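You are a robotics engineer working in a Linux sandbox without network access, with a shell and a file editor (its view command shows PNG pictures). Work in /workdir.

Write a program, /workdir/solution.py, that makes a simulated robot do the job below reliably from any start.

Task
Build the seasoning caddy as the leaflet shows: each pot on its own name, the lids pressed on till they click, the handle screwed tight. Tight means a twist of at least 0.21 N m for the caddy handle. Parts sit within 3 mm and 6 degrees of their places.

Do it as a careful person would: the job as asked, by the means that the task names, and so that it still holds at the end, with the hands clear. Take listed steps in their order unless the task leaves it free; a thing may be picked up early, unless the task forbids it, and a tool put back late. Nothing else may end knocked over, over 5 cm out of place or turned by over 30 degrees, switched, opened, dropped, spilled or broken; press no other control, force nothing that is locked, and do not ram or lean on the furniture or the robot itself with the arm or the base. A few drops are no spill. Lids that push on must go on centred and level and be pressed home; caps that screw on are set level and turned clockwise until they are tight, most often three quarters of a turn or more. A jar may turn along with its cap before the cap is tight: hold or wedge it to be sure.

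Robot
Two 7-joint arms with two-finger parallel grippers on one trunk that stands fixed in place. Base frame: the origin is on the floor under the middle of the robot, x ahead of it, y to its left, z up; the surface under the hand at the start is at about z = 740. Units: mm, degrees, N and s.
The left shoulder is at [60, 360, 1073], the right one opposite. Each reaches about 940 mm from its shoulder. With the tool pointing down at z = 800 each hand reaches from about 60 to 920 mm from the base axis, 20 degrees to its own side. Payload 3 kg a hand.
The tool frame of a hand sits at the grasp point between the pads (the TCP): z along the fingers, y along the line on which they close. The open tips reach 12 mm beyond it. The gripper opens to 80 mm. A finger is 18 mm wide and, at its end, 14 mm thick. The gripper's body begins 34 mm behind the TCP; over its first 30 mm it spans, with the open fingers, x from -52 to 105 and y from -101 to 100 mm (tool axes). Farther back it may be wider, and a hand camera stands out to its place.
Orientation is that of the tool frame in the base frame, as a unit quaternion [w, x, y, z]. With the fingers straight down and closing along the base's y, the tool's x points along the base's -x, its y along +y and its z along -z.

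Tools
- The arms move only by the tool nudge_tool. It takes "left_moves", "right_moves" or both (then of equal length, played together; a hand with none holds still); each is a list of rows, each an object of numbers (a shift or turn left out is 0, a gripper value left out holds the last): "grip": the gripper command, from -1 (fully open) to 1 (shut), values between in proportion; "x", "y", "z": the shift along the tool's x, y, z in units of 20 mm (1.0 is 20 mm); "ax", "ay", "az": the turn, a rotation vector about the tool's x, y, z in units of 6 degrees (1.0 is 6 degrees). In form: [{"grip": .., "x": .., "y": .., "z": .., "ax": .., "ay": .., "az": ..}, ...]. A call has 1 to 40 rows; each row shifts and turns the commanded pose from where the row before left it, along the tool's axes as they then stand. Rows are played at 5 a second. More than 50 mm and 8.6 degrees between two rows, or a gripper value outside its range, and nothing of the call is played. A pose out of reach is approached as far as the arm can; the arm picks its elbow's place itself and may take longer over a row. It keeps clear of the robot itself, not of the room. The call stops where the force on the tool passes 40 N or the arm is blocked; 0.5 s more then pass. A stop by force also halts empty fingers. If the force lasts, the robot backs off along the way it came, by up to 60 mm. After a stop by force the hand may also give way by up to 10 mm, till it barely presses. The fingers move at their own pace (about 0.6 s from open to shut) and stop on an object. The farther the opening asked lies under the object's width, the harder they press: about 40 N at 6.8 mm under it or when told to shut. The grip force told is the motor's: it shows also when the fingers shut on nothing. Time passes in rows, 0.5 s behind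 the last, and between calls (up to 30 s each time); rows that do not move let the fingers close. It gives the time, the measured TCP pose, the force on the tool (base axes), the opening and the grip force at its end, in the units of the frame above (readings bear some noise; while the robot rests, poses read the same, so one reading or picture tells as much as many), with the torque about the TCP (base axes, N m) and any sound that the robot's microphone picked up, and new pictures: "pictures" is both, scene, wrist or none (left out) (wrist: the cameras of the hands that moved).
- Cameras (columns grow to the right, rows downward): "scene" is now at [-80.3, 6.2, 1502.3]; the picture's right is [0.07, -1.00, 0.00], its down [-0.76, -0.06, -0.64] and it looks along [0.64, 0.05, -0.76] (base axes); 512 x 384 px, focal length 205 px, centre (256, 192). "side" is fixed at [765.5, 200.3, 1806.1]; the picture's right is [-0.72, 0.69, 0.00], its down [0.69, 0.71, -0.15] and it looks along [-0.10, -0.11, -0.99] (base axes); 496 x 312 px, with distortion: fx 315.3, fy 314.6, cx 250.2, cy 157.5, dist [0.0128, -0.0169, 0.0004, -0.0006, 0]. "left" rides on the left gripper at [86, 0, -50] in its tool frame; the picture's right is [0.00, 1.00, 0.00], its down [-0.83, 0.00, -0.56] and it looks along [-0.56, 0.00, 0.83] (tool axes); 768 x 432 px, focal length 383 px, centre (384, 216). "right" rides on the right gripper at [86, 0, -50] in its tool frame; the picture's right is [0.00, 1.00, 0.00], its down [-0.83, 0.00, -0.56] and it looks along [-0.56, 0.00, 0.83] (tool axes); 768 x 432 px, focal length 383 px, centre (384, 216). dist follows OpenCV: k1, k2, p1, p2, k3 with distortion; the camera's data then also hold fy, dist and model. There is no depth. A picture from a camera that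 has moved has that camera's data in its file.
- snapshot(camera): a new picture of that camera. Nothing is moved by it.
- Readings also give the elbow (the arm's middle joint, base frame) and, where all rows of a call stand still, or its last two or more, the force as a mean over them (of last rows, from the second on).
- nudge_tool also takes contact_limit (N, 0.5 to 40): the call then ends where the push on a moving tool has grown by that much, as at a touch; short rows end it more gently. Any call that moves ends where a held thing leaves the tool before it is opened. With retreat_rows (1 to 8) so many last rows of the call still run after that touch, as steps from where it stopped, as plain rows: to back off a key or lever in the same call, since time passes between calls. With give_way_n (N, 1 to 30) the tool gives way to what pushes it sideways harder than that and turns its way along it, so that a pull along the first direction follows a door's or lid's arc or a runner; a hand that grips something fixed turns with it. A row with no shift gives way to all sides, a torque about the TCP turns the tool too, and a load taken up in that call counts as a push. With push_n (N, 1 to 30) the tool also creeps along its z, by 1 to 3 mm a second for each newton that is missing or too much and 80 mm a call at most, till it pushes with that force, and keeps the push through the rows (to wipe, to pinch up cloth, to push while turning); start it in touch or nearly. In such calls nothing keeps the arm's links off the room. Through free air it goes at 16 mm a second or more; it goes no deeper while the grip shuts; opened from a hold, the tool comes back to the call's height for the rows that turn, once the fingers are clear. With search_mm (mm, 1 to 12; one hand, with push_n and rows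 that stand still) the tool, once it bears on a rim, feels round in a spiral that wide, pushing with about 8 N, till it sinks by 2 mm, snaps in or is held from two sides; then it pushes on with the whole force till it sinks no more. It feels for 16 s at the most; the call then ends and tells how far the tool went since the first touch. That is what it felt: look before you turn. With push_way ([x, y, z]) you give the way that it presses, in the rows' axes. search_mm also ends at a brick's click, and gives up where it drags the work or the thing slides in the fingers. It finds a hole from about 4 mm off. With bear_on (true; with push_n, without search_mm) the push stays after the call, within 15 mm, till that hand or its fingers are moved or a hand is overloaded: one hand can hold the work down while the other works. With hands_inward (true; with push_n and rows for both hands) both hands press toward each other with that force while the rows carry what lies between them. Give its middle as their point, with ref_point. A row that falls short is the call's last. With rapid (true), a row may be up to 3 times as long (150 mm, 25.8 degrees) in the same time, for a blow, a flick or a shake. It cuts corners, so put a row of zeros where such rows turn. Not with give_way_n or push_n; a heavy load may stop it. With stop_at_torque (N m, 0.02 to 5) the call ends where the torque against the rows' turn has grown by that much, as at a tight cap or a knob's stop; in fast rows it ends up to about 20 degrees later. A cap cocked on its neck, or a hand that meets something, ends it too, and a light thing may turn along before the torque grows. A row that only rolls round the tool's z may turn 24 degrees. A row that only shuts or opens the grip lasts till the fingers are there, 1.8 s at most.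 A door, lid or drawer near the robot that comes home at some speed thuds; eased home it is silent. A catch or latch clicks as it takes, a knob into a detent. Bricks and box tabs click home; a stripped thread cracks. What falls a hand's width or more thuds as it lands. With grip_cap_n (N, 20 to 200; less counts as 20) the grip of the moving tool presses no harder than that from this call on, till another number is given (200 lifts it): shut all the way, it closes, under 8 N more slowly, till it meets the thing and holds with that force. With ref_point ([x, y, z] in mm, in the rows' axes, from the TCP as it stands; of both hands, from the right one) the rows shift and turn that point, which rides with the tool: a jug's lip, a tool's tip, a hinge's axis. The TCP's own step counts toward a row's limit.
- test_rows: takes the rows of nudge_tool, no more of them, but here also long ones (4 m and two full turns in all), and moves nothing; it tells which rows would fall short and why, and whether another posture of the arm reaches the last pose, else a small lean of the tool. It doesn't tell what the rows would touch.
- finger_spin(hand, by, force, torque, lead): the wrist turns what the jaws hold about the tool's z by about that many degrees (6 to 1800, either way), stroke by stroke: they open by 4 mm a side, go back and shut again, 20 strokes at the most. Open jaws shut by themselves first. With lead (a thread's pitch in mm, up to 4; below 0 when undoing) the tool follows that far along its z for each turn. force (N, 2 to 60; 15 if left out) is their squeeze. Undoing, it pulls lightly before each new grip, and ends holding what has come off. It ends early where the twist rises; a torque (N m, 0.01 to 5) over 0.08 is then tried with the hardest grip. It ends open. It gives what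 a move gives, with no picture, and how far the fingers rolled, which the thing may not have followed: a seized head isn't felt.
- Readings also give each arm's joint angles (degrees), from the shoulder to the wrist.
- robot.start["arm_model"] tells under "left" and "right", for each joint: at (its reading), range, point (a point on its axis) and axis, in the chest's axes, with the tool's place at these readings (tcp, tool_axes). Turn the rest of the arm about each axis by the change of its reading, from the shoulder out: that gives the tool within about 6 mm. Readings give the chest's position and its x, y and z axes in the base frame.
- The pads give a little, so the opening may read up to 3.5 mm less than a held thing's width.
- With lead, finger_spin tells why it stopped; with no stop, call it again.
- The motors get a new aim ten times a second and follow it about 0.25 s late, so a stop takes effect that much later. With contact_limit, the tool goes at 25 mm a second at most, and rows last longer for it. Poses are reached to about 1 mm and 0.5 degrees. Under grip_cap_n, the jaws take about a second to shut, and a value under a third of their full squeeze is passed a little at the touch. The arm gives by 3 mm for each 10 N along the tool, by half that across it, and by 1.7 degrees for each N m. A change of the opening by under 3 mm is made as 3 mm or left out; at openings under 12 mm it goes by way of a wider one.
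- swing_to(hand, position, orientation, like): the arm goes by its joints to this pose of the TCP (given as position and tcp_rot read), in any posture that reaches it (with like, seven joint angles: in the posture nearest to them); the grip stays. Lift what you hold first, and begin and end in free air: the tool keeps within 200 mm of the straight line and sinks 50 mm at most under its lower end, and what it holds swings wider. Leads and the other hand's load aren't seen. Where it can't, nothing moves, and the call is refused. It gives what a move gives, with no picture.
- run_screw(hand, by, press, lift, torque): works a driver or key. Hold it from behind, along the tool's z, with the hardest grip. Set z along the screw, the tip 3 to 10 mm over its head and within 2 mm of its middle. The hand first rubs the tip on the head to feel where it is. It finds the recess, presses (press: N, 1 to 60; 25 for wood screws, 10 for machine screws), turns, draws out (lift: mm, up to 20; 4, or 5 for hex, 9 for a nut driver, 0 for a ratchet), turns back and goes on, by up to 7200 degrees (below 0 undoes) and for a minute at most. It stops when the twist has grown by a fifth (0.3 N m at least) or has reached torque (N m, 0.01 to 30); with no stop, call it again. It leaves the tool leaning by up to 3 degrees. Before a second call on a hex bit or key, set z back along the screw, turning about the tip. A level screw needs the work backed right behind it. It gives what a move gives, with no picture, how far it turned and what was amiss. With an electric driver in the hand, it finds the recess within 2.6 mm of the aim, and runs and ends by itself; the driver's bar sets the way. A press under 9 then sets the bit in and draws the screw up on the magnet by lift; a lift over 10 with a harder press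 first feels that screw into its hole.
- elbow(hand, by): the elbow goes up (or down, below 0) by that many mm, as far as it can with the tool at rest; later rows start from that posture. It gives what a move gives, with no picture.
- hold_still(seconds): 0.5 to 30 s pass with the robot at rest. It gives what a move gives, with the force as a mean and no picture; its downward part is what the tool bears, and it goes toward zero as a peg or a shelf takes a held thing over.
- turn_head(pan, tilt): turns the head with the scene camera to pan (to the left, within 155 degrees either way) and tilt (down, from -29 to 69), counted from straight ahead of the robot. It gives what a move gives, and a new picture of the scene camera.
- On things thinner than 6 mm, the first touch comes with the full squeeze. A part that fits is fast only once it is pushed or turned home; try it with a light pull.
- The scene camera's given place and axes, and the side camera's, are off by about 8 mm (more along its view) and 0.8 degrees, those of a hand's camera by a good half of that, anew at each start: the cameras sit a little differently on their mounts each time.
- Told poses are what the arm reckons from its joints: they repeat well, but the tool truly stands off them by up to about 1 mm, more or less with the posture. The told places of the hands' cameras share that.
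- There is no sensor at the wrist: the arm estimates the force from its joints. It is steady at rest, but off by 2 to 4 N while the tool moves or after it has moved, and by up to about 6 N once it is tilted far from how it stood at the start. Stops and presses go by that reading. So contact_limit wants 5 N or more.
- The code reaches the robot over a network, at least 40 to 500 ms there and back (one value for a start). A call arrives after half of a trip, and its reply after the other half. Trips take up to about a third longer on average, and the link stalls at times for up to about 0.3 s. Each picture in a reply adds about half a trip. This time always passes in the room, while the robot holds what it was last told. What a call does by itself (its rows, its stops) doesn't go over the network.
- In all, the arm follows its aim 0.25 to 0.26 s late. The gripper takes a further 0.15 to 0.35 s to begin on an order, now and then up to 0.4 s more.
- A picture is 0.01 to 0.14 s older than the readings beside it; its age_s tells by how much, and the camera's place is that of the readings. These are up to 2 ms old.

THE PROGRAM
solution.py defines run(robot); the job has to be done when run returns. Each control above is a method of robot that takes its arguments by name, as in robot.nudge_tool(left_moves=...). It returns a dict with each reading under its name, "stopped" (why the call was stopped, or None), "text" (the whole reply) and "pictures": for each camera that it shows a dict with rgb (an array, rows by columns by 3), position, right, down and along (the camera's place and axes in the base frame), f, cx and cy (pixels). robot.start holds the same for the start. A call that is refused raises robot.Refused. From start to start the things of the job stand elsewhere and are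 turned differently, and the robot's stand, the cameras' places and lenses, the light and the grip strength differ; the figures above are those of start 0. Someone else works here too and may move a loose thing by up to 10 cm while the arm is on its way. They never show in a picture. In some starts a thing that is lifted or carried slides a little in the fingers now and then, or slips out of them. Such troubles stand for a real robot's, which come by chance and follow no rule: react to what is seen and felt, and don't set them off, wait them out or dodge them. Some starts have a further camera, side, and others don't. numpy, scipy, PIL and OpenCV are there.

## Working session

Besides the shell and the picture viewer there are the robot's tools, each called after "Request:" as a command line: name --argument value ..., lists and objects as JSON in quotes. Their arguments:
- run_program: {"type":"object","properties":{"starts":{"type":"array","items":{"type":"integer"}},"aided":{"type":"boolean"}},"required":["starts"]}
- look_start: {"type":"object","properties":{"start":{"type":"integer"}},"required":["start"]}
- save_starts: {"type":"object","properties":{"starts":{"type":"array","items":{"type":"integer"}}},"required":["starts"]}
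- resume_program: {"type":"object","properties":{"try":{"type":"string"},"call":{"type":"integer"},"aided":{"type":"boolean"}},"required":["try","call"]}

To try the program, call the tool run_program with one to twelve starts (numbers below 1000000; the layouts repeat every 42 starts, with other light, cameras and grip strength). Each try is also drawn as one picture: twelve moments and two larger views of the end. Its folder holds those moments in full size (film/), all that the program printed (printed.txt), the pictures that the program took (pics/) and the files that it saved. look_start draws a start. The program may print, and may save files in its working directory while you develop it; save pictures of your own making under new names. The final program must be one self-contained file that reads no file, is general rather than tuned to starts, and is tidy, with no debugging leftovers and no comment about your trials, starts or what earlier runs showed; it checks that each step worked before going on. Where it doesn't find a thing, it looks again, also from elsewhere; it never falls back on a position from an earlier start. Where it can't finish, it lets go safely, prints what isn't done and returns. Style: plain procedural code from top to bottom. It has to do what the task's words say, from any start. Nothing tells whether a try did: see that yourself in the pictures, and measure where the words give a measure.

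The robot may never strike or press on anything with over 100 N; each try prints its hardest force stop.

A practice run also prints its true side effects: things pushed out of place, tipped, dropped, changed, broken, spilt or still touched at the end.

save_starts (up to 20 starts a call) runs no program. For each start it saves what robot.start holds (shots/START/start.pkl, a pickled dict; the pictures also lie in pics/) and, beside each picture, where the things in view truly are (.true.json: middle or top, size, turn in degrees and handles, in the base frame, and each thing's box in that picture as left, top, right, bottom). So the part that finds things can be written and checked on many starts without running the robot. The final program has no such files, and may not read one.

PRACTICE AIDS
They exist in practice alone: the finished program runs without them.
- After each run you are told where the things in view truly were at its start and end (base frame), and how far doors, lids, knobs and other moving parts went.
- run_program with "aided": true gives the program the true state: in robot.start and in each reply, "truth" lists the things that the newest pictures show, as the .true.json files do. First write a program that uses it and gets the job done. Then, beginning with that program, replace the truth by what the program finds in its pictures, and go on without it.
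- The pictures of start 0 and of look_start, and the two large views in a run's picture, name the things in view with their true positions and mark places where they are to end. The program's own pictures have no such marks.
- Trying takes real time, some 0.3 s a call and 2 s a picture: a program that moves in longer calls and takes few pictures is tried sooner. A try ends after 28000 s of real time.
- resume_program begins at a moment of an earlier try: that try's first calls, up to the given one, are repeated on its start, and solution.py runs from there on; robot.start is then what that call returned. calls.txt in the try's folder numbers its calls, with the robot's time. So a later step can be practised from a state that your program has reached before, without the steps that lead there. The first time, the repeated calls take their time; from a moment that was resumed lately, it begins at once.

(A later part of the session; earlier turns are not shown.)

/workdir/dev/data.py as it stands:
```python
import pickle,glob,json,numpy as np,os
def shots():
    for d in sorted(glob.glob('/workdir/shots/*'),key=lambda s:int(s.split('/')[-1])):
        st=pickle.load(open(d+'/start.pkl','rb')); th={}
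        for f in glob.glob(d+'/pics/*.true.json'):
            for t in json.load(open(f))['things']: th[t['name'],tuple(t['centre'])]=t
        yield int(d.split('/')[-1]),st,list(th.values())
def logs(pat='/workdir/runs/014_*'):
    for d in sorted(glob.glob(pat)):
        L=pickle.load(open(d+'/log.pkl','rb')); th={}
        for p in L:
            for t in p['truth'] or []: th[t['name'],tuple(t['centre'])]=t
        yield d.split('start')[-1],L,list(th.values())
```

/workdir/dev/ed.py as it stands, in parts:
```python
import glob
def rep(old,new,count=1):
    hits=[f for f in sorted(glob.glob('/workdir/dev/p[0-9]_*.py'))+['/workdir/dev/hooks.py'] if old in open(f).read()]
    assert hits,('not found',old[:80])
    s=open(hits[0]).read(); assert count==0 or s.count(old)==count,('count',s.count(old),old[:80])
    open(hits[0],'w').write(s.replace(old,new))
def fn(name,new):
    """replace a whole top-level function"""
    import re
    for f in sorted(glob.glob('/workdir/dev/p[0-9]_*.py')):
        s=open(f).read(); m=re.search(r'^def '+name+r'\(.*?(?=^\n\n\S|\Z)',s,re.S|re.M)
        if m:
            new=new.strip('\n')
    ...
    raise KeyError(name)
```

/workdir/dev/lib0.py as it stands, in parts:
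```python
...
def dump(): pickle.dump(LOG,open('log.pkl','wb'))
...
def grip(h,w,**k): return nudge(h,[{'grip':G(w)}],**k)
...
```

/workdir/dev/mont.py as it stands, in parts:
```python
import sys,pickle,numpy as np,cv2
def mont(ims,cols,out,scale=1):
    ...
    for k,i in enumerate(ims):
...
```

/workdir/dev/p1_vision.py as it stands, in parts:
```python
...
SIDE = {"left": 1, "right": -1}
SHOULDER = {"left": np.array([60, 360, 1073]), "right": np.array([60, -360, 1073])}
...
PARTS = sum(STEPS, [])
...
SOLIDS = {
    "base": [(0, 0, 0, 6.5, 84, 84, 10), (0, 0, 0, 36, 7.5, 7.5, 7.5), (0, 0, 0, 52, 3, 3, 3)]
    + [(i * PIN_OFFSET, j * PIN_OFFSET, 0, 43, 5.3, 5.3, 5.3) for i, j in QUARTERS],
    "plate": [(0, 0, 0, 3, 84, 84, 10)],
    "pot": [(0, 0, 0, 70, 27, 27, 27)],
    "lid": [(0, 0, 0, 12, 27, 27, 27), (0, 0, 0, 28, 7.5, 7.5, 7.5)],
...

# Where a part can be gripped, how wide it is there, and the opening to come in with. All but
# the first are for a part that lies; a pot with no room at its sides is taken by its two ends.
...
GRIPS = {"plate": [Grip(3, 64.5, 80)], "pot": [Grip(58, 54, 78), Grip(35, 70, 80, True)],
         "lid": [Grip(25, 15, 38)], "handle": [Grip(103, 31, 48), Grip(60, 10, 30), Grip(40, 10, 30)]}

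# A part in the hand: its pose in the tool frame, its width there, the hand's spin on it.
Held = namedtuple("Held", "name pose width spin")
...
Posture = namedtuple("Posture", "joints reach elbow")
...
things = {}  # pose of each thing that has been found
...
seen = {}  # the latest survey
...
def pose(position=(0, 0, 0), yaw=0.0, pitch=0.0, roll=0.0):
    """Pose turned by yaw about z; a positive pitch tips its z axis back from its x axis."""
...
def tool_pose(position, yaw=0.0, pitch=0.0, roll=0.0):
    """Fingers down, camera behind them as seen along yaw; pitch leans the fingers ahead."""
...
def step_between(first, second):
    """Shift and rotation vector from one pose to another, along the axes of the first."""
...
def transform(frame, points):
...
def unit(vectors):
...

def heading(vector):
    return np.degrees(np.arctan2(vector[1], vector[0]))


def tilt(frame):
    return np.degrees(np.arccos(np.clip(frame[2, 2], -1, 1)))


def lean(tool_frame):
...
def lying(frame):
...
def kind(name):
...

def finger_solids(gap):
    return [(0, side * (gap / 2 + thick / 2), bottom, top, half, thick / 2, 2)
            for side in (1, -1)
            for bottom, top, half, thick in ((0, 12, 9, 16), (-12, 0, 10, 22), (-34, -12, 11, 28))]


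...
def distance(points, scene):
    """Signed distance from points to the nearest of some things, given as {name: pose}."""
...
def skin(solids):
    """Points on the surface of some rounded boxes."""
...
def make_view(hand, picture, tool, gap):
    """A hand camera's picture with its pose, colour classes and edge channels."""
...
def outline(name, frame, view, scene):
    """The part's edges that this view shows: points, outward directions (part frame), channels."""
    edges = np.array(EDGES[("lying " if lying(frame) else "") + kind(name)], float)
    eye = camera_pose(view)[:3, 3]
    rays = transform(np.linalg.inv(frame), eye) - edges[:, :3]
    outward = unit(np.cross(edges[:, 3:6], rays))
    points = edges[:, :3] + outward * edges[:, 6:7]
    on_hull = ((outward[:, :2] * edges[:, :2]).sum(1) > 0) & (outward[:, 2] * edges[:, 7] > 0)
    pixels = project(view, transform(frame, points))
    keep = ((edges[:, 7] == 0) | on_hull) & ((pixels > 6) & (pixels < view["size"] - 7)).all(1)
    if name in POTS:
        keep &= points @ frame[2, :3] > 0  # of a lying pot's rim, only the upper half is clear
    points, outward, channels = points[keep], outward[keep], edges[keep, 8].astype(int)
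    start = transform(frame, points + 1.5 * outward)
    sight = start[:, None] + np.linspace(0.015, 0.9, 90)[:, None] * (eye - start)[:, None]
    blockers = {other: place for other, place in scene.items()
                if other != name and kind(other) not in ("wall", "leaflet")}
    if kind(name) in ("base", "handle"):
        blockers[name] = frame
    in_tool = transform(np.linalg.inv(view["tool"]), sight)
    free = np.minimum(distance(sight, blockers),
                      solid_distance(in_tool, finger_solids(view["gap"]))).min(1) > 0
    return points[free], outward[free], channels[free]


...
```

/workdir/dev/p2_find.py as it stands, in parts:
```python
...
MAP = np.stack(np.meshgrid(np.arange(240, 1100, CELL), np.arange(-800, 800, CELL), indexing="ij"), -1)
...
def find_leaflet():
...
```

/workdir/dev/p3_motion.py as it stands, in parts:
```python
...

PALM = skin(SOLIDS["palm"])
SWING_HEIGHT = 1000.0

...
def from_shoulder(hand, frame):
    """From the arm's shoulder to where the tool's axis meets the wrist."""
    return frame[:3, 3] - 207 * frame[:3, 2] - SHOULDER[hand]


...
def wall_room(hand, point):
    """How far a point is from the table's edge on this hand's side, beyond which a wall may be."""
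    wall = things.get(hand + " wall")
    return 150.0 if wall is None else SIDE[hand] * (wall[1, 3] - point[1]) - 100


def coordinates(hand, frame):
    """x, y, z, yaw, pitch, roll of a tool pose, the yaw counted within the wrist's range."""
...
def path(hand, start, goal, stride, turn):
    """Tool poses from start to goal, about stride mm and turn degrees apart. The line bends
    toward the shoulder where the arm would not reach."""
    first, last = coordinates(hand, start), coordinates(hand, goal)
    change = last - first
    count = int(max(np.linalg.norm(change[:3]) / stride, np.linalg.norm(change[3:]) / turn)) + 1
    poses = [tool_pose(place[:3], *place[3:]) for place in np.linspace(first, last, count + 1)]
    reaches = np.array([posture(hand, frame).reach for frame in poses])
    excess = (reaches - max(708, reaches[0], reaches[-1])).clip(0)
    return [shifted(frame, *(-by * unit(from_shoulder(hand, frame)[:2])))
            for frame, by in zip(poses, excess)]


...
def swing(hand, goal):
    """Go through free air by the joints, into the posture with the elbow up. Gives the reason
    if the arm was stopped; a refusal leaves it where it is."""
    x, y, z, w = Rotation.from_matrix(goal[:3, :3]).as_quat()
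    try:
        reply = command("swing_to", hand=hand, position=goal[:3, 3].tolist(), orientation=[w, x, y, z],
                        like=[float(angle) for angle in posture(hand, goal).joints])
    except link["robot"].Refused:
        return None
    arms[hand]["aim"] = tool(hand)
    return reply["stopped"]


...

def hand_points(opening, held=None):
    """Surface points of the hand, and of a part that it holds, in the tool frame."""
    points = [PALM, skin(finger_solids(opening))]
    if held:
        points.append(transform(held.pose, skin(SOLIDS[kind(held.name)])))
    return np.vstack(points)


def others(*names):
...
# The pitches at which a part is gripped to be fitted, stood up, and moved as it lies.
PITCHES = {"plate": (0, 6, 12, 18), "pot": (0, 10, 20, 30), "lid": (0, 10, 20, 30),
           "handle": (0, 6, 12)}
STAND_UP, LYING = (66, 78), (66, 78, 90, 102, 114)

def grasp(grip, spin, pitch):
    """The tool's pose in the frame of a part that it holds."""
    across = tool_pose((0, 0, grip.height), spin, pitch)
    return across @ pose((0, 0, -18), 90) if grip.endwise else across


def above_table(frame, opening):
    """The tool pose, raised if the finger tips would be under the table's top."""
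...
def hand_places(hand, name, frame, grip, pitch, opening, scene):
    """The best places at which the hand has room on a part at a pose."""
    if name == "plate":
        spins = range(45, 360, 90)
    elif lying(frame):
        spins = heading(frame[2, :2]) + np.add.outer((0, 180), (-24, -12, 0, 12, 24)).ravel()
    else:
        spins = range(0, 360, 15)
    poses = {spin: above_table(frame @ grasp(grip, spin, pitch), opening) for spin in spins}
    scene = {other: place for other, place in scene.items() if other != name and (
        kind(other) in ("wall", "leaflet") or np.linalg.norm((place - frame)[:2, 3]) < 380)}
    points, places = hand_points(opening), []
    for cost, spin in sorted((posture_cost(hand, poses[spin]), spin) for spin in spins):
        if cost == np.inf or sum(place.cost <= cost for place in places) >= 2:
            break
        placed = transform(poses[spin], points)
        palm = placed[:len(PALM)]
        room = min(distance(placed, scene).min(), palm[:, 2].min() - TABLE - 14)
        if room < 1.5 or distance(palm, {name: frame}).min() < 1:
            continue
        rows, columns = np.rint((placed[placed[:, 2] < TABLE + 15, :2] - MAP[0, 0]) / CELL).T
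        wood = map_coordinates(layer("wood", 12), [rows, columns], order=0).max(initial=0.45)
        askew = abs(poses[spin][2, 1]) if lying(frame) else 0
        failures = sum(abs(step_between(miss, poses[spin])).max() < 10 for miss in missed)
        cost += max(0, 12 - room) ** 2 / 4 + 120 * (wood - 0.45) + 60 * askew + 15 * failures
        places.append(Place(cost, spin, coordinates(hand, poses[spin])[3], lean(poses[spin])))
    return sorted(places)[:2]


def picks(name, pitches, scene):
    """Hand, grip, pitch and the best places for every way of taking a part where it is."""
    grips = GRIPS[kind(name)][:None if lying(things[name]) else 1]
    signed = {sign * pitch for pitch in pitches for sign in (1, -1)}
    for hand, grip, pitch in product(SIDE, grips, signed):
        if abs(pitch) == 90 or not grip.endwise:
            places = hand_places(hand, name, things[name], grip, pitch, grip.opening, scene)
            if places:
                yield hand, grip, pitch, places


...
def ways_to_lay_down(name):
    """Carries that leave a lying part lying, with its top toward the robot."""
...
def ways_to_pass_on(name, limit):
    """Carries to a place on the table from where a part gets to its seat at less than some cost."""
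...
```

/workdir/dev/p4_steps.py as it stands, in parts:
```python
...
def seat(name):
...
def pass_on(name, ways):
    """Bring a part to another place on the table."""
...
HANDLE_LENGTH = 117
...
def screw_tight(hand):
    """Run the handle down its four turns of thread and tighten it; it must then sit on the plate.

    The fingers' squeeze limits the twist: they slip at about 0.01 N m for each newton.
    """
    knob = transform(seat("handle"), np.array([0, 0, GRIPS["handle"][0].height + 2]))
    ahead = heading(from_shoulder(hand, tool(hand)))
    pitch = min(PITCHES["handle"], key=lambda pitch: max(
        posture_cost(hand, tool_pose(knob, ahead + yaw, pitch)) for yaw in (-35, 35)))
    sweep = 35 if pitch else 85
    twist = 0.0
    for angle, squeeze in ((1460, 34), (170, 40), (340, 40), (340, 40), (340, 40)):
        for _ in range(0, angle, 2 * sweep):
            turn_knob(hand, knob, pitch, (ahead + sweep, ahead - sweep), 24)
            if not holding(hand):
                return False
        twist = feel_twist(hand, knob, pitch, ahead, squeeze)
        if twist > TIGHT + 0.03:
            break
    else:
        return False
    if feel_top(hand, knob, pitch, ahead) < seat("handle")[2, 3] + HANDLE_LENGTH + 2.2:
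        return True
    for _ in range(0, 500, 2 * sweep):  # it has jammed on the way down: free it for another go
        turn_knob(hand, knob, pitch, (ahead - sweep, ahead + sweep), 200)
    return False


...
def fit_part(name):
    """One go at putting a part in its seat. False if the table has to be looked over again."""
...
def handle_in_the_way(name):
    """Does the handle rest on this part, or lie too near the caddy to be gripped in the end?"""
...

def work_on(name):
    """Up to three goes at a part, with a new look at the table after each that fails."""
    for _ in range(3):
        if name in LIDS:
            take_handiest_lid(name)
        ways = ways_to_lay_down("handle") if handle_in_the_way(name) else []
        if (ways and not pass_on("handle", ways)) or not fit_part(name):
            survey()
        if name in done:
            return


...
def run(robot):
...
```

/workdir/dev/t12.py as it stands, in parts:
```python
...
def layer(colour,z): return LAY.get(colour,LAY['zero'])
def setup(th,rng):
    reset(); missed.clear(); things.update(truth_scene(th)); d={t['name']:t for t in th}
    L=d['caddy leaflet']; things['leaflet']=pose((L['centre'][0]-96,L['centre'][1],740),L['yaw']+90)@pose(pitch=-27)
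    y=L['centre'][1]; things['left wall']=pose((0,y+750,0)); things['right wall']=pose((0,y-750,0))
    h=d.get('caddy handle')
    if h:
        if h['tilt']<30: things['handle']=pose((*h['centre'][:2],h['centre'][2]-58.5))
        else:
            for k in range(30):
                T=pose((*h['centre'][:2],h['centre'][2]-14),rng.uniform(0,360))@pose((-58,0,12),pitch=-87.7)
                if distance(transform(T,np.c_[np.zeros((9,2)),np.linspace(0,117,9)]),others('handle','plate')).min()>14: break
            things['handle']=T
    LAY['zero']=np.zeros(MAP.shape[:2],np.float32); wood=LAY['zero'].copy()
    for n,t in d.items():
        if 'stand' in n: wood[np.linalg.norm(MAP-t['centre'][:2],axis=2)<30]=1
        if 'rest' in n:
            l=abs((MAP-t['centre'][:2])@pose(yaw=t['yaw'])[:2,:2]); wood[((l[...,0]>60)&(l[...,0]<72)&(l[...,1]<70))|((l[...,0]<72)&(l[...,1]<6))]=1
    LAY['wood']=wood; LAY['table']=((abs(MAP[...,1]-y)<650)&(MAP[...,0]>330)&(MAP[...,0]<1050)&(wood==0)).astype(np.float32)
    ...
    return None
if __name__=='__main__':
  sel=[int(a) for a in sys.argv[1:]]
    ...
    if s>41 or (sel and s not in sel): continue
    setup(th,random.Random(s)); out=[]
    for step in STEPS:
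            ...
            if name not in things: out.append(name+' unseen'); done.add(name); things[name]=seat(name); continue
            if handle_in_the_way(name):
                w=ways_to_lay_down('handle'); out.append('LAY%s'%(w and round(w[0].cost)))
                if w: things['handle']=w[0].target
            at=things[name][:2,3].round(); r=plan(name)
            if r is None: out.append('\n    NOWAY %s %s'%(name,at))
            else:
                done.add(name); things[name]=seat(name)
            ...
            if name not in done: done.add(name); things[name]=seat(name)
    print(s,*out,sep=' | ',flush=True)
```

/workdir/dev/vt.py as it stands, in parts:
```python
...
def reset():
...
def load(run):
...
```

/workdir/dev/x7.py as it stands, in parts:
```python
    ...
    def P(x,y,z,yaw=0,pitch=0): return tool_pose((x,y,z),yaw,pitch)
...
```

```bash
cd /workdir/dev; python3 - <<'E'
exec(open('/workdir/dev/vt.py').read())
out={}
for s,st,th in shots():
    if s>41: continue
    reset(); v=make_view('left',st['pictures']['scene'],np.eye(4),80); seen.update(views=[v],pixels={},layers={})
    sc,T=find_leaflet(); d={t['name']:t for t in th}; L=d.get('caddy leaflet')
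    out[s]=T; print(s,'%.2f'%sc,T[:2,3],L and L['centre'][:2],end=' ; ')
pickle.dump(out,open('leaf.pkl','wb'))
E
python3 - <<'E'
s=open('/workdir/dev/t12.py').read()
a=s.index("    L=d['caddy leaflet']"); b=s.index("things['left wall']")
s=s[:a]+"    things['leaflet']=LEAF[s]; y=LEAF[s][1,3]; "+s[b:]
s=s.replace("def setup(th,rng):","LEAF=pickle.load(open('/workdir/dev/leaf.pkl','rb'))\ndef setup(s,th,rng):").replace("setup(th,random","setup(s,th,random")
open('/workdir/dev/t12.py','w').write(s)
E
(python3 t12.py $(seq 0 2 41) > o1.txt &  python3 t12.py $(seq 1 2 41) > o2.txt; wait); echo; cat o1.txt o2.txt
```

```text
0 0.92 [847.5  95. ] [947.0, 98.0] ; 1 0.89 [847.5 -70. ] None ; 2 0.96 [240.  602.5] None ; 3 0.88 [850.   27.5] None ; 4 0.80 [742.5 465. ] None ; 5 0.95 [792.5   7.5] [910.0, 16.0] ; 6 0.94 [ 240. -595.] None ; 7 0.92 [900.  -22.5] None ; 8 0.92 [842.5  30. ] [954.0, 30.0] ; 9 0.77 [847.5 -40. ] None ; 10 0.85 [772.5 587.5] None ; 11 0.94 [850. -10.] [935.0, -11.0] ; 12 0.89 [832.5 -42.5] None ; 13 0.87 [817.5 -27.5] None ; 14 0.96 [855. -30.] None ; 15 0.95 [917.5 -62.5] None ; 16 0.93 [917.5 -10. ] None ; 17 0.86 [ 240.  -642.5] [954.0, -70.0] ; 18 0.90 [852.5   0. ] None ; 19 0.94 [840.  85.] None ; 20 0.87 [240.  642.5] None ; 21 0.88 [240.  632.5] None ; 22 0.92 [855. -95.] [944.0, -93.0] ; 23 0.92 [240.  612.5] None ; 24 0.96 [870. -30.] [954.0, -20.0] ; 25 0.91 [240.  602.5] None ; 26 0.93 [902.5 -25. ] None ; 27 0.94 [240. 595.] None ; 28 0.91 [240.  602.5] None ; 29 0.94 [827.5 -45. ] None ; 30 0.97 [ 240. -595.] None ; 31 0.89 [ 240.  -622.5] None ; 32 0.89 [842.5  10. ] None ; 33 0.97 [240.  602.5] None ; 34 0.96 [872.5 -12.5] None ; 35 0.92 [882.5  95. ] None ; 36 0.95 [840.  10.] None ; 37 0.80 [817.5 -65. ] None ; 38 0.89 [855.  20.] None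 ; 39 0.88 [ 240.  -627.5] None ; 40 0.89 [240.  607.5] None ; 41 0.93 [857.5  27.5] None ; 
Still running in the background as job /tmp/bash_jobs.1000/479b0bb5eef3 (pid 7089).
```

```bash
cd /workdir/dev; cat o1.txt o2.txt; kill -- -$(cat /tmp/bash_jobs.1000/479b0bb5eef3/pid); python3 - <<'E'
exec(open('/workdir/dev/vt.py').read())
out={}; bm=best_match
def best_match(p,y,a=True): return bm(p,y,(MAP[...,0]>780)&(MAP[...,0]<960)&(abs(MAP[...,1])<200))
for s,st,th in shots():
    if s>41: continue
    reset(); v=make_view('left',st['pictures']['scene'],np.eye(4),80); seen.update(views=[v],pixels={},layers={})
    sc,T=find_leaflet()
    out[s]=T; print(s,'%.2f'%sc,T[:2,3],end=' ; ')
pickle.dump(out,open('leaf.pkl','wb'))
E
cat > pr.py <<'E'
import cProfile,sys,pstats
sys.argv=['t12.py','33']
cProfile.run(open('t12.py').read(),'/tmp/prof')
pstats.Stats('/tmp/prof').sort_stats('cumtime').print_stats(22)
E
python3 pr.py | cut -c1-150
```

```text
0 | lid 2 84r20[ 703. -332.] | handl>101l66 0l0
2 | LAY[] | 
    NOWAY plate [ 760. -302.] | LAY[] | 
    NOWAY plate [ 760. -302.] | LAY[] | LAY[] | LAY[] | 
    NOWAY sugar pot [577. 328.] | LAY[] | LAY[] | 
    NOWAY sugar pot [577. 328.] | LAY[] | LAY[] | LAY[] | 
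    NOWAY lid 4 [733. -79.] | LAY[] | LAY[] | 
    NOWAY lid 4 [733. -79.] | 
    NOWAY handle [ 617. -152.] | 
    NOWAY handle [ 617. -152.]
4 | LAY[] | 
    NOWAY plate [ 439. -111.] | LAY[] | 
    NOWAY plate [ 439. -111.] | LAY[] | LAY[] | LAY[] | LAY[] | 
    NOWAY sugar pot [791. 270.] | LAY[] | 
    NOWAY sugar pot [791. 270.] | LAY[] | LAY[] | LAY[] | LAY[] | 
    NOWAY lid 4 [ 486. -274.] | LAY[] | 
    NOWAY lid 4 [ 486. -274.] | 
    NOWAY handle [ 617. -393.] | 
    NOWAY handle [ 617. -393.]
6 | 
    NOWAY sugar pot [758. 240.] | 
    NOWAY chilli pot [690. 131.] | 
    NOWAY herb pot [832. 362.] | 
    NOWAY peanut pot [550.  82.] | 
    NOWAY sugar pot [758. 240.] | 
    NOWAY chilli pot [690. 131.] | 
    NOWAY herb pot [832. 362.] | 
    NOWAY peanut pot [550.  82.] | 
    NOWAY lid 1 [592. 220.] | lid 2>119r-30 34r0[ 923. -313.] | 
    NOWAY lid 1 [592. 220.] | handl>89r-78 11r0
8 | handl>114r66 2r0
10 | LAY[] | LAY[] | LAY[] | LAY[] | LAY[] | LAY[] | LAY[] | LAY[] | 
    NOWAY lid 3 [747. -23.] | LAY[] | 
    NOWAY lid 4 [747. -23.] | LAY[] | 
    NOWAY lid 3 [ 889. -245.] | LAY[] | 
    NOWAY lid 4 [ 889. -245.] | 
    NOWAY handle [ 533. -317.] | 
    NOWAY handle [ 533. -317.]
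12 | lid 3 106r-20[789. -27.] | handl>81r-78 0l0
14 | chill 78l-20[897. 314.] | handl>120r66 0r0
16 | lid 2 99r20[ 903. -358.] | handl>91l-78 3r0
18 | chill>141l30 18l0[936. 320.] | handl>19l-90>98l-78 0r0
20 | LAY[] | 
    NOWAY plate [ 815. -266.] | LAY[] | 
    NOWAY plate [ 815. -266.] | LAY[] | LAY[] | peanu 80l30[498.  27.] | LAY[] | LAY[] | 
    NOWAY sugar pot [604. 296.] | LAY[] | 
    NOWAY sugar pot [604. 296.] | LAY[] | LAY[] | LAY[] | 
    NOWAY lid 3 [ 790. -100.] | LAY[] | 
    NOWAY lid 4 [ 790. -100.] | LAY[] | 
    NOWAY lid 3 [801.   7.] | LAY[] | 
    NOWAY lid 4 [801.   7.] | 
    NOWAY handle [632.  37.] | 
    NOWAY handle [632.  37.]
22 | handl>86r-78 0r0
24 | handl>86r-78 6r0
26 | plate 82r0[ 636. -263.] | handl>116r-78 7r0
28 | LAY[] | 
    NOWAY plate [ 469. -145.] | LAY[] | 
    NOWAY plate [ 469. -145.] | LAY[] | LAY[] | 
    NOWAY sugar pot [ 834. -124.] | LAY[] | LAY[] | LAY[] | 
    NOWAY sugar pot [ 834. -124.] | LAY[] | LAY[] | 
    NOWAY lid 4 [ 939. -318.] | LAY[] | 
    NOWAY lid 2 [ 812. -261.] | LAY[] | 
    NOWAY lid 1 [546. 343.] | LAY[] | 
    NOWAY lid 4 [546. 343.] | LAY[] | 
    NOWAY lid 2 [ 939. -318.] | LAY[] | 
    NOWAY lid 1 [ 812. -261.] | 
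    NOWAY handle [ 550. -469.] | 
    NOWAY handle [ 550. -469.]
30 | 
    NOWAY sugar pot [892.  -9.] | 
    NOWAY chilli pot [643. 318.] | 
    NOWAY herb pot [738. 356.] | 
    NOWAY peanut pot [840. 182.] | 
    NOWAY sugar pot [892.  -9.] | 
    NOWAY chilli pot [643. 318.] | 
    NOWAY herb pot [738. 356.] | 
    NOWAY peanut pot [840. 182.] | 
    NOWAY lid 1 [519.  84.] | 
    NOWAY lid 2 [519.  84.] | 
    NOWAY lid 1 [849. 388.] | 
    NOWAY lid 2 [849. 388.] | handl>93r-78 9r0
32 | handl>10r90>97r-78 0r0
34 | handl>97r-78 0l0
36 | handl>121r66 2r0
38 | plate 79l0[ 563. -151.] | lid 4 93r20[821. -29.] | handl>102r-78 3l0
40 | LAY[] | 
    NOWAY plate [477. -96.] | LAY[] | 
    NOWAY plate [477. -96.] | LAY[] | 
    NOWAY herb pot [595. 398.] | LAY[] | 
    NOWAY peanut pot [501. 380.] | LAY[] | LAY[] | LAY[] | 
    NOWAY herb pot [595. 398.] | LAY[] | 
    NOWAY peanut pot [501. 380.] | LAY[] | LAY[] | LAY[] | LAY[] | 
    NOWAY lid 3 [ 895. -210.] | LAY[] | 
    NOWAY lid 3 [ 895. -210.] | 
    NOWAY handle [ 757. -136.] | 
    NOWAY handle [ 757. -136.]
1 | handl>108r66 0r0
3 | handl>169r66 2r0
5 | handl>107r-78 0l0
7 | LAY15 | handl>172l66 4r0
9 | sugar 71r20[788.  80.] | chill>15l0 43r10[617. 401.] | lid 4 77r20[ 885. -421.] | handl>119r-78 20r0
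11 | handl>22r-90>92r-78 1l0
13 | 
    NOWAY lid 1 [ 931. -324.] | 
    NOWAY lid 1 [ 931. -324.] | handl>108r66 1r0
15 | chill>21l10 31r0[851. 302.] | lid 2>136r-30 10r0[ 929. -376.] | handl>92r-78 7r0
17 | LAY65 | plate 123r6[ 611. -307.] | 
    NOWAY herb pot [428. 129.] | 
    NOWAY chilli pot [677. 291.] | 
    NOWAY sugar pot [706.  96.] | 
    NOWAY herb pot [428. 129.] | 
    NOWAY chilli pot [677. 291.] | 
    NOWAY sugar pot [706.  96.] | 
    NOWAY lid 3 [540. 253.] | 
    NOWAY lid 4 [540. 253.] | 
    NOWAY lid 3 [555.  85.] | 
    NOWAY lid 4 [555.  85.] | 
    NOWAY handle [ 761. -561.] | 
    NOWAY handle [ 761. -561.]
19 | 
    NOWAY lid 3 [804. 109.] | 
    NOWAY lid 3 [804. 109.] | handl>80r-78 0l0
21 | LAY[] | 
    NOWAY plate [425. -10.] | LAY[] | 
    NOWAY plate [425. -10.] | LAY[] | LAY[] | 
    NOWAY peanut pot [545. 407.] | LAY[] | LAY[] | LAY[] | 
    NOWAY peanut pot [545. 407.] | LAY[] | LAY[] | LAY[] | 
    NOWAY lid 3 [ 876. -152.] | LAY[] | 
    NOWAY lid 4 [ 876. -152.] | LAY[] | 
    NOWAY lid 3 [ 734. -307.] | LAY[] | 
    NOWAY lid 4 [ 734. -307.] | 
    NOWAY handle [772.  -1.] | 
    NOWAY handle [772.  -1.]
23 | LAY[] | 
    NOWAY plate [ 684. -168.] | LAY[] | 
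    NOWAY plate [ 684. -168.] | LAY[] | 
    NOWAY herb pot [640. 180.] | LAY[] | LAY[] | LAY[] | LAY[] | 
    NOWAY herb pot [640. 180.] | LAY[] | 
    NOWAY lid 1 [511.  29.] | LAY[] | LAY[] | lid 4 81l20[511.  29.] | LAY[] | 
    NOWAY lid 3 [ 848. -231.] | LAY[] | 
    NOWAY lid 1 [607. -22.] | LAY[] | 
    NOWAY lid 3 [607. -22.] | 
    NOWAY handle [ 744. -258.] | 
    NOWAY handle [ 744. -258.]
25 | LAY[] | 
    NOWAY plate [ 735. -157.] | LAY[] | 
    NOWAY plate [ 735. -157.] | LAY[] | LAY[] | LAY[] | LAY[] | 
    NOWAY sugar pot [544. 336.] | LAY[] | 
    NOWAY sugar pot [544. 336.] | LAY[] | LAY[] | 
    NOWAY lid 2 [643. 358.] | LAY[] | 
    NOWAY lid 3 [643. 358.] | LAY[] | 
    NOWAY lid 4 [ 502. -115.] | LAY[] | 
    NOWAY lid 2 [805.  25.] | LAY[] | 
    NOWAY lid 3 [805.  25.] | LAY[] | 
    NOWAY lid 4 [643. 358.] | 
    NOWAY handle [ 491. -366.] | 
    NOWAY handle [ 491. -366.]
27 | LAY[] | 
    NOWAY plate [ 634. -123.] | LAY[] | 
    NOWAY plate [ 634. -123.] | LAY[] | LAY[] | LAY[] | LAY[] | LAY[] | LAY[] | 
    NOWAY lid 2 [542. 329.] | LAY[] | 
    NOWAY lid 3 [542. 329.] | LAY[] | 
    NOWAY lid 4 [ 814. -150.] | LAY[] | 
    NOWAY lid 2 [ 907. -215.] | LAY[] | 
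    NOWAY lid 3 [ 907. -215.] | LAY[] | 
    NOWAY lid 4 [542. 329.] | 
    NOWAY handle [ 647. -298.] | 
    NOWAY handle [ 647. -298.]
29 | LAY24 | handl>101r-78 5l0
31 | plate 80r0[ 589. -284.] | 
    NOWAY herb pot [664. 109.] | 
    NOWAY peanut pot [481.  60.] | 
    NOWAY chilli pot [769. 259.] | 
    NOWAY sugar pot [595. 297.] | 
    NOWAY herb pot [664. 109.] | 
    NOWAY peanut pot [481.  60.] | 
    NOWAY chilli pot [769. 259.] | 
    NOWAY sugar pot [595. 297.] | 
    NOWAY lid 4 [551. 203.] | 
    NOWAY lid 4 [551. 203.] | handl>14r90>85r-78 12r0
33 | LAY[] | 
    NOWAY plate [ 555. -109.] | LAY[] | 
    NOWAY plate [ 555. -109.] | LAY[] | LAY[] | herb  72l0[638. 334.] | LAY[] | LAY[] | LAY[] | LAY[] | LAY[] | 
    NOWAY lid 3 [772.  -3.] | LAY[] | 
    NOWAY lid 4 [772.  -3.] | LAY[] | 
    NOWAY lid 3 [ 911. -160.] | LAY[] | 
    NOWAY lid 4 [ 911. -160.] | 
    NOWAY handle [ 731. -249.] | 
    NOWAY handle [ 731. -249.]
35 | lid 3 77r20[ 879. -206.] | handl>79r-78 0l0
37 | handl>86r-78 1l0
0 0.92 [847.5  95. ] ; 1 0.89 [847.5 -70. ] ; 2 0.88 [880.   37.5] ; 3 0.88 [850.   27.5] ; 4 0.78 [827.5  35. ] ; 5 0.95 [792.5   7.5] ; 6 0.77 [852.5  90. ] ; 7 0.92 [900.  -22.5] ; 8 0.92 [842.5  30. ] ; 9 0.77 [847.5 -40. ] ; 10 0.65 [792.5  47.5] ; 11 0.94 [850. -10.] ; 12 0.89 [832.5 -42.5] ; 13 0.87 [817.5 -27.5] ; 14 0.96 [855. -30.] ; 15 0.95 [917.5 -62.5] ; 16 0.93 [917.5 -10. ] ; 17 0.77 [862.5  42.5] ; 18 0.90 [852.5   0. ] ; 19 0.94 [840.  85.] ; 20 0.85 [845.  90.] ; 21 0.84 [817.5 120. ] ; 22 0.92 [855. -95.] ; 23 0.72 [885.  162.5] ; 24 0.96 [870. -30.] ; 25 0.90 [887.5  35. ] ; 26 0.93 [902.5 -25. ] ; 27 0.86 [907.5  82.5] ; 28 0.88 [902.5  22.5] ; 29 0.94 [827.5 -45. ] ; 30 0.61 [ 782.5 -197.5] ; 31 0.87 [885. -90.] ; 32 0.89 [842.5  10. ] ; 33 0.82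 [905. 130.] ; 34 0.96 [872.5 -12.5] ; 35 0.92 [882.5  95. ] ; 36 0.95 [840.  10.] ; 37 0.80 [817.5 -65. ] ; 38 0.89 [855.  20.] ; 39 0.87 [870.  95.] ; 40 0.85 [882.5 102.5] ; 41 0.93 [857.5  27.5] ; 33 | 
    NOWAY lid 4 [ 911. -160.] | 
    NOWAY lid 4 [ 911. -160.] | handl>91r-78 0l0
Mon Dec 28 21:55:26 2026    /tmp/prof

         52146379 function calls (50913743 primitive calls) in 38.518 seconds

   Ordered by: cumulative time
   List reduced from 2550 to 22 due to restriction <22>

   ncalls  tottime  percall  cumtime  percall filename:lineno(function)
    538/1    0.006    0.000   38.534   38.534 {built-in method builtins.exec}
     1847    0.275    0.000   38.044    0.021 /workdir/dev/p3_motion.py:245(hand_places)
       55    0.010    0.000   35.533    0.646 /workdir/dev/p3_motion.py:285(carries)
       11    0.000    0.000   30.291    2.754 <string>:24(plan)
       42    0.000    0.000   27.702    0.660 /workdir/dev/p3_motion.py:304(ways_to_seat)
        3    0.000    0.000   25.351    8.450 /workdir/dev/p3_motion.py:335(ways_to_pass_on)
1217060/3764    0.354    0.000   21.105    0.006 {built-in method builtins.sorted}
    36879    0.026    0.000   21.089    0.001 /workdir/dev/p3_motion.py:257(<genexpr>)
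    35032    0.144    0.000   21.063    0.001 /workdir/dev/p3_motion.py:230(posture_cost)
    28888    2.195    0.000   20.279    0.001 /workdir/dev/p3_motion.py:33(posture)
      712    0.007    0.000   18.252    0.026 /workdir/dev/p3_motion.py:274(picks)
    13258    0.330    0.000   12.213    0.001 /workdir/dev/p1_vision.py:157(distance)
   104353    6.569    0.000    9.735    0.000 /workdir/dev/p1_vision.py:144(solid_distance)
35550/33327    0.007    0.000    5.273    0.000 {built-in method builtins.min}
        5    0.000    0.000    5.266    1.053 /workdir/dev/p4_steps.py:491(take_handiest_lid)
       11    0.000    0.000    5.266    0.479 /workdir/dev/p4_steps.py:494(cost)
   588847    1.168    0.000    3.500    0.000 /workdir/dev/p1_vision.py:114(unit)
```

```bash
cd /workdir/dev; cat > e2.py <<'E'
from ed import *
rep('''def heading(vector):
    return np.degrees(np.arctan2(vector[1], vector[0]))


def tilt(frame):
    return np.degrees(np.arccos(np.clip(frame[2, 2], -1, 1)))
''','''def dot(first, second):
    return (first * second).sum(-1)


def angle(x, y):
    return np.degrees(np.arctan2(y, x))


def heading(vector):
    return angle(vector[..., 0], vector[..., 1])


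def tilt(frame):
    return np.degrees(np.arccos(np.clip(frame[..., 2, 2], -1, 1)))
''')
rep("return frame[:3, 3] - 207 * frame[:3, 2] - SHOULDER[hand]","return frame[..., :3, 3] - 207 * frame[..., :3, 2] - SHOULDER[hand]")
fn('posture','''
def posture(hand, frames):
    """The posture with the elbow straight up for a tool pose, or for each of several."""
    line, along, side = from_shoulder(hand, frames), frames[..., :3, 2], SIDE[hand]
    forearm = line
    for _ in range(5):
        offset = unit(forearm - dot(forearm, along)[..., None] * along)
        wrist = line - 88 * offset
        reach = np.linalg.norm(wrist, axis=-1)
        slope = np.arccos(np.clip((reach ** 2 + 47600) / (786 * reach), -1, 1))[..., None] + 0.21
        across = unit(np.cross((0, 0, 1), wrist))
        forearm = np.cos(slope) * unit(wrist) + np.sin(slope) * np.cross(across, unit(wrist))
    outward, below = np.cross(across, (0, 0, 1)), np.cross(across, forearm)
    upper_arm = wrist - 384 * forearm + 82.5 * below
    shoulder = angle(upper_arm[..., 2], dot(upper_arm, outward)) - 14.6
    elbow = angle(dot(forearm, outward), -forearm[..., 2]) + 90 - shoulder
    roll = -angle(dot(along, below), dot(along, across)) * side
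    bend = np.degrees(np.arccos(dot(forearm, along)))
    twist = angle(-dot(offset, frames[..., :3, 0]), -dot(offset, frames[..., :3, 1])) * side
    joints = [-heading(wrist) * side, shoulder, 0, elbow, roll, bend, (twist + 225) % 360 - 225]
    return Posture(joints, reach, SHOULDER[hand] + upper_arm)
''')
rep("(wall[1, 3] - point[1]) - 100","(wall[1, 3] - np.asarray(point)[..., 1]) - 100")
rep("reaches = np.array([posture(hand, frame).reach for frame in poses])","reaches = posture(hand, np.array(poses)).reach")
rep("like=[float(angle) for angle in posture(hand, goal).joints])","like=np.array(posture(hand, goal).joints).tolist())")
fn('posture_cost','''
def posture_cost(hand, frames):
    """How awkward each of some tool poses is for an arm; infinite if it is out of its range."""
    (*_, roll, bend, twist), reach, elbow = posture(hand, frames)
    leans, room, wound = lean(frames), wall_room(hand, elbow), abs(twist + 45)
    # A nearly straight wrist drives the elbow out only if the tool leans.
    bend = np.where((leans < 4) & (bend > 2), bend.clip(25), bend)
    in_range = ((240 < reach) & (reach < 714) & (abs(roll) < 115) & (20 < bend) & (bend < 150)
                & (wound < 142) & (room > 80) & (leans < 80) & (frames[:, 1, 3] * SIDE[hand] > -240))
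    cost = (leans / 2 + leans.clip(0, 40) ** 2 / 60 + (reach - 670).clip(0) ** 2 / 60
            + (40 - bend).clip(0) ** 2 / 20 + (abs(twist) + abs(roll)) / 30
            + (wound - 100).clip(0) * (600 - reach).clip(0) / 100 + np.maximum(130 - room, 0) ** 2 / 40)
    return np.where(in_range, cost, np.inf)
''')
rep('''    poses = {spin: above_table(frame @ grasp(grip, spin, pitch), opening) for spin in spins}
''','''    poses = np.array([above_table(frame @ grasp(grip, spin, pitch), opening) for spin in spins])
    costs = posture_cost(hand, poses)
''')
rep('''    for cost, spin in sorted((posture_cost(hand, poses[spin]), spin) for spin in spins):
        if cost == np.inf or sum(place.cost <= cost for place in places) >= 2:
            break
        placed = transform(poses[spin], points)
''','''    for cost, spin, goal in sorted(zip(costs, spins, poses)):
        if cost == np.inf or sum(place.cost <= cost for place in places) >= 2:
            break
        placed = transform(goal, points)
''')
rep("askew = abs(poses[spin][2, 1])","askew = abs(goal[2, 1])")
rep("step_between(miss, poses[spin])","step_between(miss, goal)")
rep("coordinates(hand, poses[spin])[3], lean(poses[spin])","coordinates(hand, goal)[3], lean(goal)")
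rep('''    pitch = min(PITCHES["handle"], key=lambda pitch: max(
        posture_cost(hand, tool_pose(knob, ahead + yaw, pitch)) for yaw in (-35, 35)))
''','''    pitch = min(PITCHES["handle"], key=lambda pitch: posture_cost(
        hand, np.array([tool_pose(knob, ahead + yaw, pitch) for yaw in (-35, 35)])).max())
''')
rep('''"lid": (0, 10, 20, 30),''','''"lid": (0, 10, 20, 30, 40),''')
rep('''"pot": (0, 10, 20, 30),''','''"pot": (0, 10, 20, 30, 40),''')
rep('''def hand_points(opening, held=None):
    """Surface points of the hand, and of a part that it holds, in the tool frame."""
    points = [PALM, skin(finger_solids(opening))]
''','''def hand_points(opening, held=None):
    """Surface points of the hand, and of a part that it holds, in the tool frame."""
    points = [PALM, FINGERS + np.sign(FINGERS) * (0, opening / 2 - 1, 0)]
''')
rep('''PALM = skin(SOLIDS["palm"])
''','''PALM, FINGERS = skin(SOLIDS["palm"]), skin(finger_solids(2))
''')
fn('handle_in_the_way','''
def in_the_way(name):
    """Does this loose part rest on the plate, or lie where the full caddy would hinder the hand?"""
    if name == "plate" or np.linalg.norm((things[name] - things["base"])[:2, 3]) > 320:
        crowded = False
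    else:
        full = {"seated " + part: seat(part) for part in PARTS[:-1]}
        pitches = LYING if lying(things[name]) else PITCHES[kind(name)]
        now, later = (min((places[0].cost for *_, places in picks(name, pitches, scene)), default=np.inf)
                      for scene in (things, {**things, **full}))
        crowded = later > max(45, now + 25)
    if crowded or name != "handle" or "plate" not in set(things) - done:
        return crowded
    axis = transform(things["handle"], np.c_[np.zeros((20, 2)), np.linspace(0, HANDLE_LENGTH, 20)])
    axis[:, 2] = things["plate"][2, 3] + 2
    return distance(axis, {"plate": things["plate"]}).min() < 8


def clear_the_way(step):
    """Move aside the parts of later steps that are in the way. False if one of them was lost."""
    for name in PARTS[PARTS.index(step[-1]) + 1:]:
        if name in things and in_the_way(name):
            ways = ways_to_lay_down(name) if lying(things[name]) else ways_to_pass_on(name, 110)
            if ways and not pass_on(name, ways):
                return False
    return True
''')
rep('''def work_on(name):
''','''def work_on(name, step):
''')
rep('''        ways = ways_to_lay_down("handle") if handle_in_the_way(name) else []
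        if (ways and not pass_on("handle", ways)) or not fit_part(name):
''','''        if not (clear_the_way(step) and fit_part(name)):
''')
rep("                work_on(name)\n","                work_on(name, step)\n")
E
python3 e2.py; python3 - <<'E'
s=open('/workdir/dev/t12.py').read()
a=s.index("            if handle_in_the_way"); b=s.index("            at=things[name]")
s=s[:a]+"            clear_the_way(step)\n"+s[b:]
s=s.replace("if __name__","def pass_on(name,w):\n    out.append('MOVE %s %s %d'%(name,things[name][:2,3].round(),w[0].cost)); things[name]=w[0].target; return True\nif __name__")
s=s.replace("'\\n    NOWAY %s %s'","'NOWAY %s %s'").replace("print(s,*out,sep=' | ',flush=True)","print(s,*[o for o in dict.fromkeys(out) if not (o.startswith('handl>') and o.count('>')==1 and float(o[6:].replace('l',' ').replace('r',' ').split()[0])<130)],sep=' | ',flush=True)")
open('/workdir/dev/t12.py','w').write(s)
import pickle,numpy as np
L=pickle.load(open('/workdir/dev/leaf.pkl','rb'))
for k,(x,y) in {4:(830,150),6:(880,-20),10:(850,120),17:(858,-70),23:(925,20),30:(900,-20)}.items(): L[k][:2,3]=x,y
pickle.dump(L,open('/workdir/dev/leaf.pkl','wb'))
E
time (timeout 560 python3 t12.py $(seq 0 2 41) > o1.txt 2>&1 &  timeout 560 python3 t12.py $(seq 1 2 41) > o2.txt 2>&1; wait); cat o1.txt o2.txt | grep '|\|rror' | cut -c1-200
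```

```text
0 | lid 2 84r20[ 703. -332.]
6 | NOWAY lid 2 [ 923. -313.]
10 | lid 4 80r20[ 889. -245.] | handl>27r-90>107l66 1l0
12 | MOVE lid 3 [789. -27.] 26
14 | chill 78l-20[897. 314.]
16 | lid 2 99r20[ 903. -358.]
18 | chill>141l30 18l0[936. 320.] | handl>19l-90>98l-78 0r0
20 | MOVE lid 4 [801.   7.] 48 | MOVE handle [554. -15.] 47
26 | plate 82r0[ 636. -263.]
28 | NOWAY lid 1 [ 939. -318.] | handl>181r66 0l0
30 | NOWAY sugar pot [892.  -9.] | chill 71l20[643. 318.]
32 | handl>10r90>97r-78 0r0
38 | plate 79l0[ 563. -151.] | lid 4 93r20[821. -29.]
40 | lid 3 93r-20[ 895. -210.]
3 | handl>169r66 2r0
7 | MOVE handle [ 677. -201.] 15 | handl>172l66 4r0
9 | sugar 71r20[788.  80.] | chill>15l0 43r10[617. 401.] | lid 4 77r20[ 885. -421.]
11 | handl>22r-90>92r-78 1l0
13 | NOWAY lid 1 [ 931. -324.]
15 | chill>21l10 31r0[851. 302.] | lid 2>136r-30 10r0[ 929. -376.]
19 | MOVE lid 1 [804. 109.] 31
21 | lid 4 100r20[ 876. -152.] | NOWAY handle [ 784. -111.]
23 | MOVE handle [ 747. -250.] 17 | herb  106r-30[640. 180.] | lid 1 96l20[831. 362.]
25 | lid 4 75l-10[805.  25.] | handl>193r66 0l0
27 | lid 4>116r-30 9r0[ 907. -215.]
29 | MOVE handle [ 514. -240.] 23
31 | plate 80r0[ 589. -284.] | handl>9r90>98r66 0r0
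33 | NOWAY lid 4 [ 911. -160.]
35 | lid 3 77r20[ 879. -206.]
39 | lid 3>79r20 21l0[ 899. -224.] | handl>164r66 0r0
41 | sugar>173l40 13l0[919. 303.]
real	5m12.731s
user	10m19.737s
sys	0m0.330s
```

```bash
cd /workdir/dev
cat > t13.py <<'E'
__name__='x'
exec(open('/workdir/dev/t12.py').read())
S={s:(st,th) for s,st,th in shots() if s in (6,13,28,33,30)}
for s,xy in ((6,(923,-313)),(28,(939,-318)),(33,(911,-160)),(30,(892,-9))):
    setup(s,S[s][1],random.Random(s)); name=min(things,key=lambda n:np.linalg.norm(things[n][:2,3]-xy)); grip=GRIPS[kind(name)][0]
    print(s,name,'leaflet',things['leaflet'][:2,3],'handle',things['handle'][:2,3])
    for pitch in (20,25,30,-30,-35,-40,-50,-60):
        spins=range(0,360,5); P=np.array([things[name]@grasp(grip,sp,pitch) for sp in spins]); J,reach,el=posture('right',P)
        i=reach.argmin(); pl=transform(P[i],hand_points(grip.opening))
        near=min(others(name),key=lambda n:distance(pl,{n:things[n]}).min())
        print('  ',pitch,'reach %.0f twist %.0f bend %.0f'%(reach[i],J[6][i],J[5][i]),'palm over table %.0f'%(pl[:len(PALM),2].min()-740),'tips %.0f'%(pl[len(PALM):,2].min()-740),near,'%.0f'%distance(pl,{near:things[near]}).min())
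E
python3 t13.py
```

```text
6 lid 4 leaflet [880. -20.] handle [ 783.4  -362.14]
   20 reach 725 twist -3 bend 47 palm over table 23 tips 11 leaflet -4
   25 reach 715 twist -3 bend 34 palm over table 13 tips 10 leaflet -0
   30 reach 706 twist -4 bend 24 palm over table 4 tips 10 leaflet 3
   -30 reach 706 twist -184 bend 24 palm over table 43 tips 10 leaflet 3
   -35 reach 700 twist -185 bend 15 palm over table 40 tips 10 leaflet 6
   -40 reach 695 twist -186 bend 7 palm over table 36 tips 10 leaflet 9
   -50 reach 693 twist -151 bend 12 palm over table 22 tips 10 leaflet -8
   -60 reach 693 twist 102 bend 22 palm over table 9 tips 11 handle 16
28 lid 3 leaflet [902.5  22.5] handle [ 550.   -468.79]
   20 reach 741 twist -3 bend 47 palm over table 23 tips 11 lid 4 12
   25 reach 730 twist -3 bend 41 palm over table 13 tips 10 lid 4 2
   30 reach 721 twist -4 bend 34 palm over table 4 tips 10 lid 4 -1
   -30 reach 721 twist -184 bend 34 palm over table 43 tips 10 leaflet 27
   -35 reach 715 twist -185 bend 21 palm over table 40 tips 10 leaflet 28
   -40 reach 710 twist -187 bend 13 palm over table 36 tips 10 leaflet 29
   -50 reach 708 twist -152 bend 10 palm over table 22 tips 10 leaflet 20
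   -60 reach 709 twist 100 bend 20 palm over table 9 tips 11 lid 4 20
33 lid 4 leaflet [905. 130.] handle [ 841.43 -231.2 ]
   20 reach 735 twist -2 bend 47 palm over table 23 tips 11 handle 8
   25 reach 724 twist -3 bend 40 palm over table 13 tips 10 handle 2
   30 reach 716 twist -3 bend 28 palm over table 4 tips 10 handle -1
   -30 reach 716 twist -183 bend 28 palm over table 43 tips 10 leaflet 8
   -35 reach 709 twist -184 bend 19 palm over table 40 tips 10 leaflet 10
   -40 reach 705 twist -186 bend 10 palm over table 36 tips 10 leaflet 13
   -50 reach 702 twist -151 bend 11 palm over table 22 tips 10 leaflet 21
   -60 reach 703 twist 102 bend 20 palm over table 9 tips 11 handle 2
30 sugar pot leaflet [900. -20.] handle [ 815.26 -476.9 ]
   20 reach 758 twist -3 bend 50 palm over table 56 tips 44 leaflet 4
   25 reach 746 twist -3 bend 43 palm over table 46 tips 43 leaflet 4
   30 reach 737 twist -3 bend 37 palm over table 37 tips 43 leaflet 4
   -30 reach 737 twist -183 bend 37 palm over table 76 tips 43 leaflet -3
   -35 reach 729 twist -184 bend 31 palm over table 73 tips 43 leaflet 4
   -40 reach 724 twist -185 bend 24 palm over table 69 tips 43 leaflet 4
   -50 reach 719 twist -188 bend 9 palm over table 55 tips 43 leaflet 5
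   -60 reach 722 twist -156 bend 7 palm over table 42 tips 44 leaflet 14
```

```bash
cd /workdir/dev; cat > e3.py <<'E'
from ed import *
s=open('p1_vision.py').read()
a=s.index("# Where a part can be gripped"); b=s.index("# A part in the hand")
s=s[:a]+'''# Where a part can be gripped, how wide it is there, and the opening to come in with. A part that
# is hard to reach is taken short, by the finger tips; a pot that lies, also by its two ends.
Grip = namedtuple("Grip", "height width opening short endwise", defaults=[0, False])
GRIPS = {"plate": [Grip(3, 64.5, 80)],
         "pot": [Grip(58, 54, 78), Grip(58, 54, 78, 9)],
         "lid": [Grip(25, 15, 38), Grip(22, 15, 38, 8)],
         "handle": [Grip(103, 31, 48)],
         "lying pot": [Grip(58, 54, 78), Grip(35, 70, 80, 18, True)],
         "lying handle": [Grip(103, 31, 48), Grip(60, 10, 30), Grip(40, 10, 30)]}

'''+s[b:]
open('p1_vision.py','w').write(s)
rep('''def finger_solids(gap):''','''def shape(name, frame):
    return "lying " + kind(name) if lying(frame) and kind(name) in ("pot", "handle") else kind(name)


def finger_solids(gap):''')
rep('''EDGES[("lying " if lying(frame) else "") + kind(name)]''','''EDGES[shape(name, frame)]''')
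fn('grasp','''
def grasp(grip, spin, pitch):
    """The tool's pose in the frame of a part that it holds."""
    return tool_pose((0, 0, grip.height), spin, pitch) @ pose((0, 0, -grip.short), 90 * grip.endwise)
''')
rep('''    grips = GRIPS[kind(name)][:None if lying(things[name]) else 1]
    signed = {sign * pitch for pitch in pitches for sign in (1, -1)}
    for hand, grip, pitch in product(SIDE, grips, signed):
        if abs(pitch) == 90 or not grip.endwise:
''','''    signed = {sign * pitch for pitch in pitches for sign in (1, -1)}
    for hand, grip, pitch in product(SIDE, GRIPS[shape(name, things[name])], signed):
        if abs(pitch) == 90 if grip.endwise else abs(pitch) >= 3 * grip.short:
''')
rep('''        spins = range(0, 360, 15)
''','''        spins = heading(frame[:3, 3] - SHOULDER[hand]) - heading(frame[:2, 0]) + np.arange(0, 360, 15)
''')
rep('''    # A nearly straight wrist drives the elbow out only if the tool leans.
    bend = np.where((leans < 4) & (bend > 2), bend.clip(25), bend)
    in_range = ((240 < reach) & (reach < 714) & (abs(roll) < 115) & (20 < bend) & (bend < 150)
                & (wound < 142) & (room''','''    # A nearly straight wrist drives the elbow out only if the tool leans and the arm is folded.
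    bend = np.where(((leans < 4) & (bend > 2)) | ((reach > 680) & (bend > 10)), bend.clip(25), bend)
    in_range = ((240 < reach) & (reach < 716) & (abs(roll) < 115) & (20 < bend) & (bend < 150)
                & (wound < 146) & (room''')
rep("+ 60 * askew + 15 * failures","+ 60 * askew\n        cost += grip.short + 25 * failures")
rep('''"pot": (0, 10, 20, 30, 40),''','''"pot": (0, 10, 20, 30, 42),''')
rep('''"lid": (0, 10, 20, 30, 40),''','''"lid": (0, 10, 20, 30, 37),''')
E
python3 e3.py; timeout 500 python3 t12.py 6 28 30 > o1.txt 2>&1 & timeout 500 python3 t12.py 13 33 21 > o2.txt 2>&1; wait; cat o1.txt o2.txt | cut -c1-200
```

```text
6 | lid 2>143r-30 9r0[ 923. -313.]
28 | sugar 80r20[ 834. -124.] | lid 1>154r-37 13r0[ 939. -318.] | handl>181r66 0l0
30 | MOVE sugar pot [892.  -9.] 190 | chill>9l0 51r20[643. 318.]
13 | NOWAY lid 1 [ 931. -324.]
21 | lid 4 98r20[ 876. -152.] | NOWAY handle [ 784. -111.]
33 | lid 4>138r-30 22r0[ 911. -160.]
```

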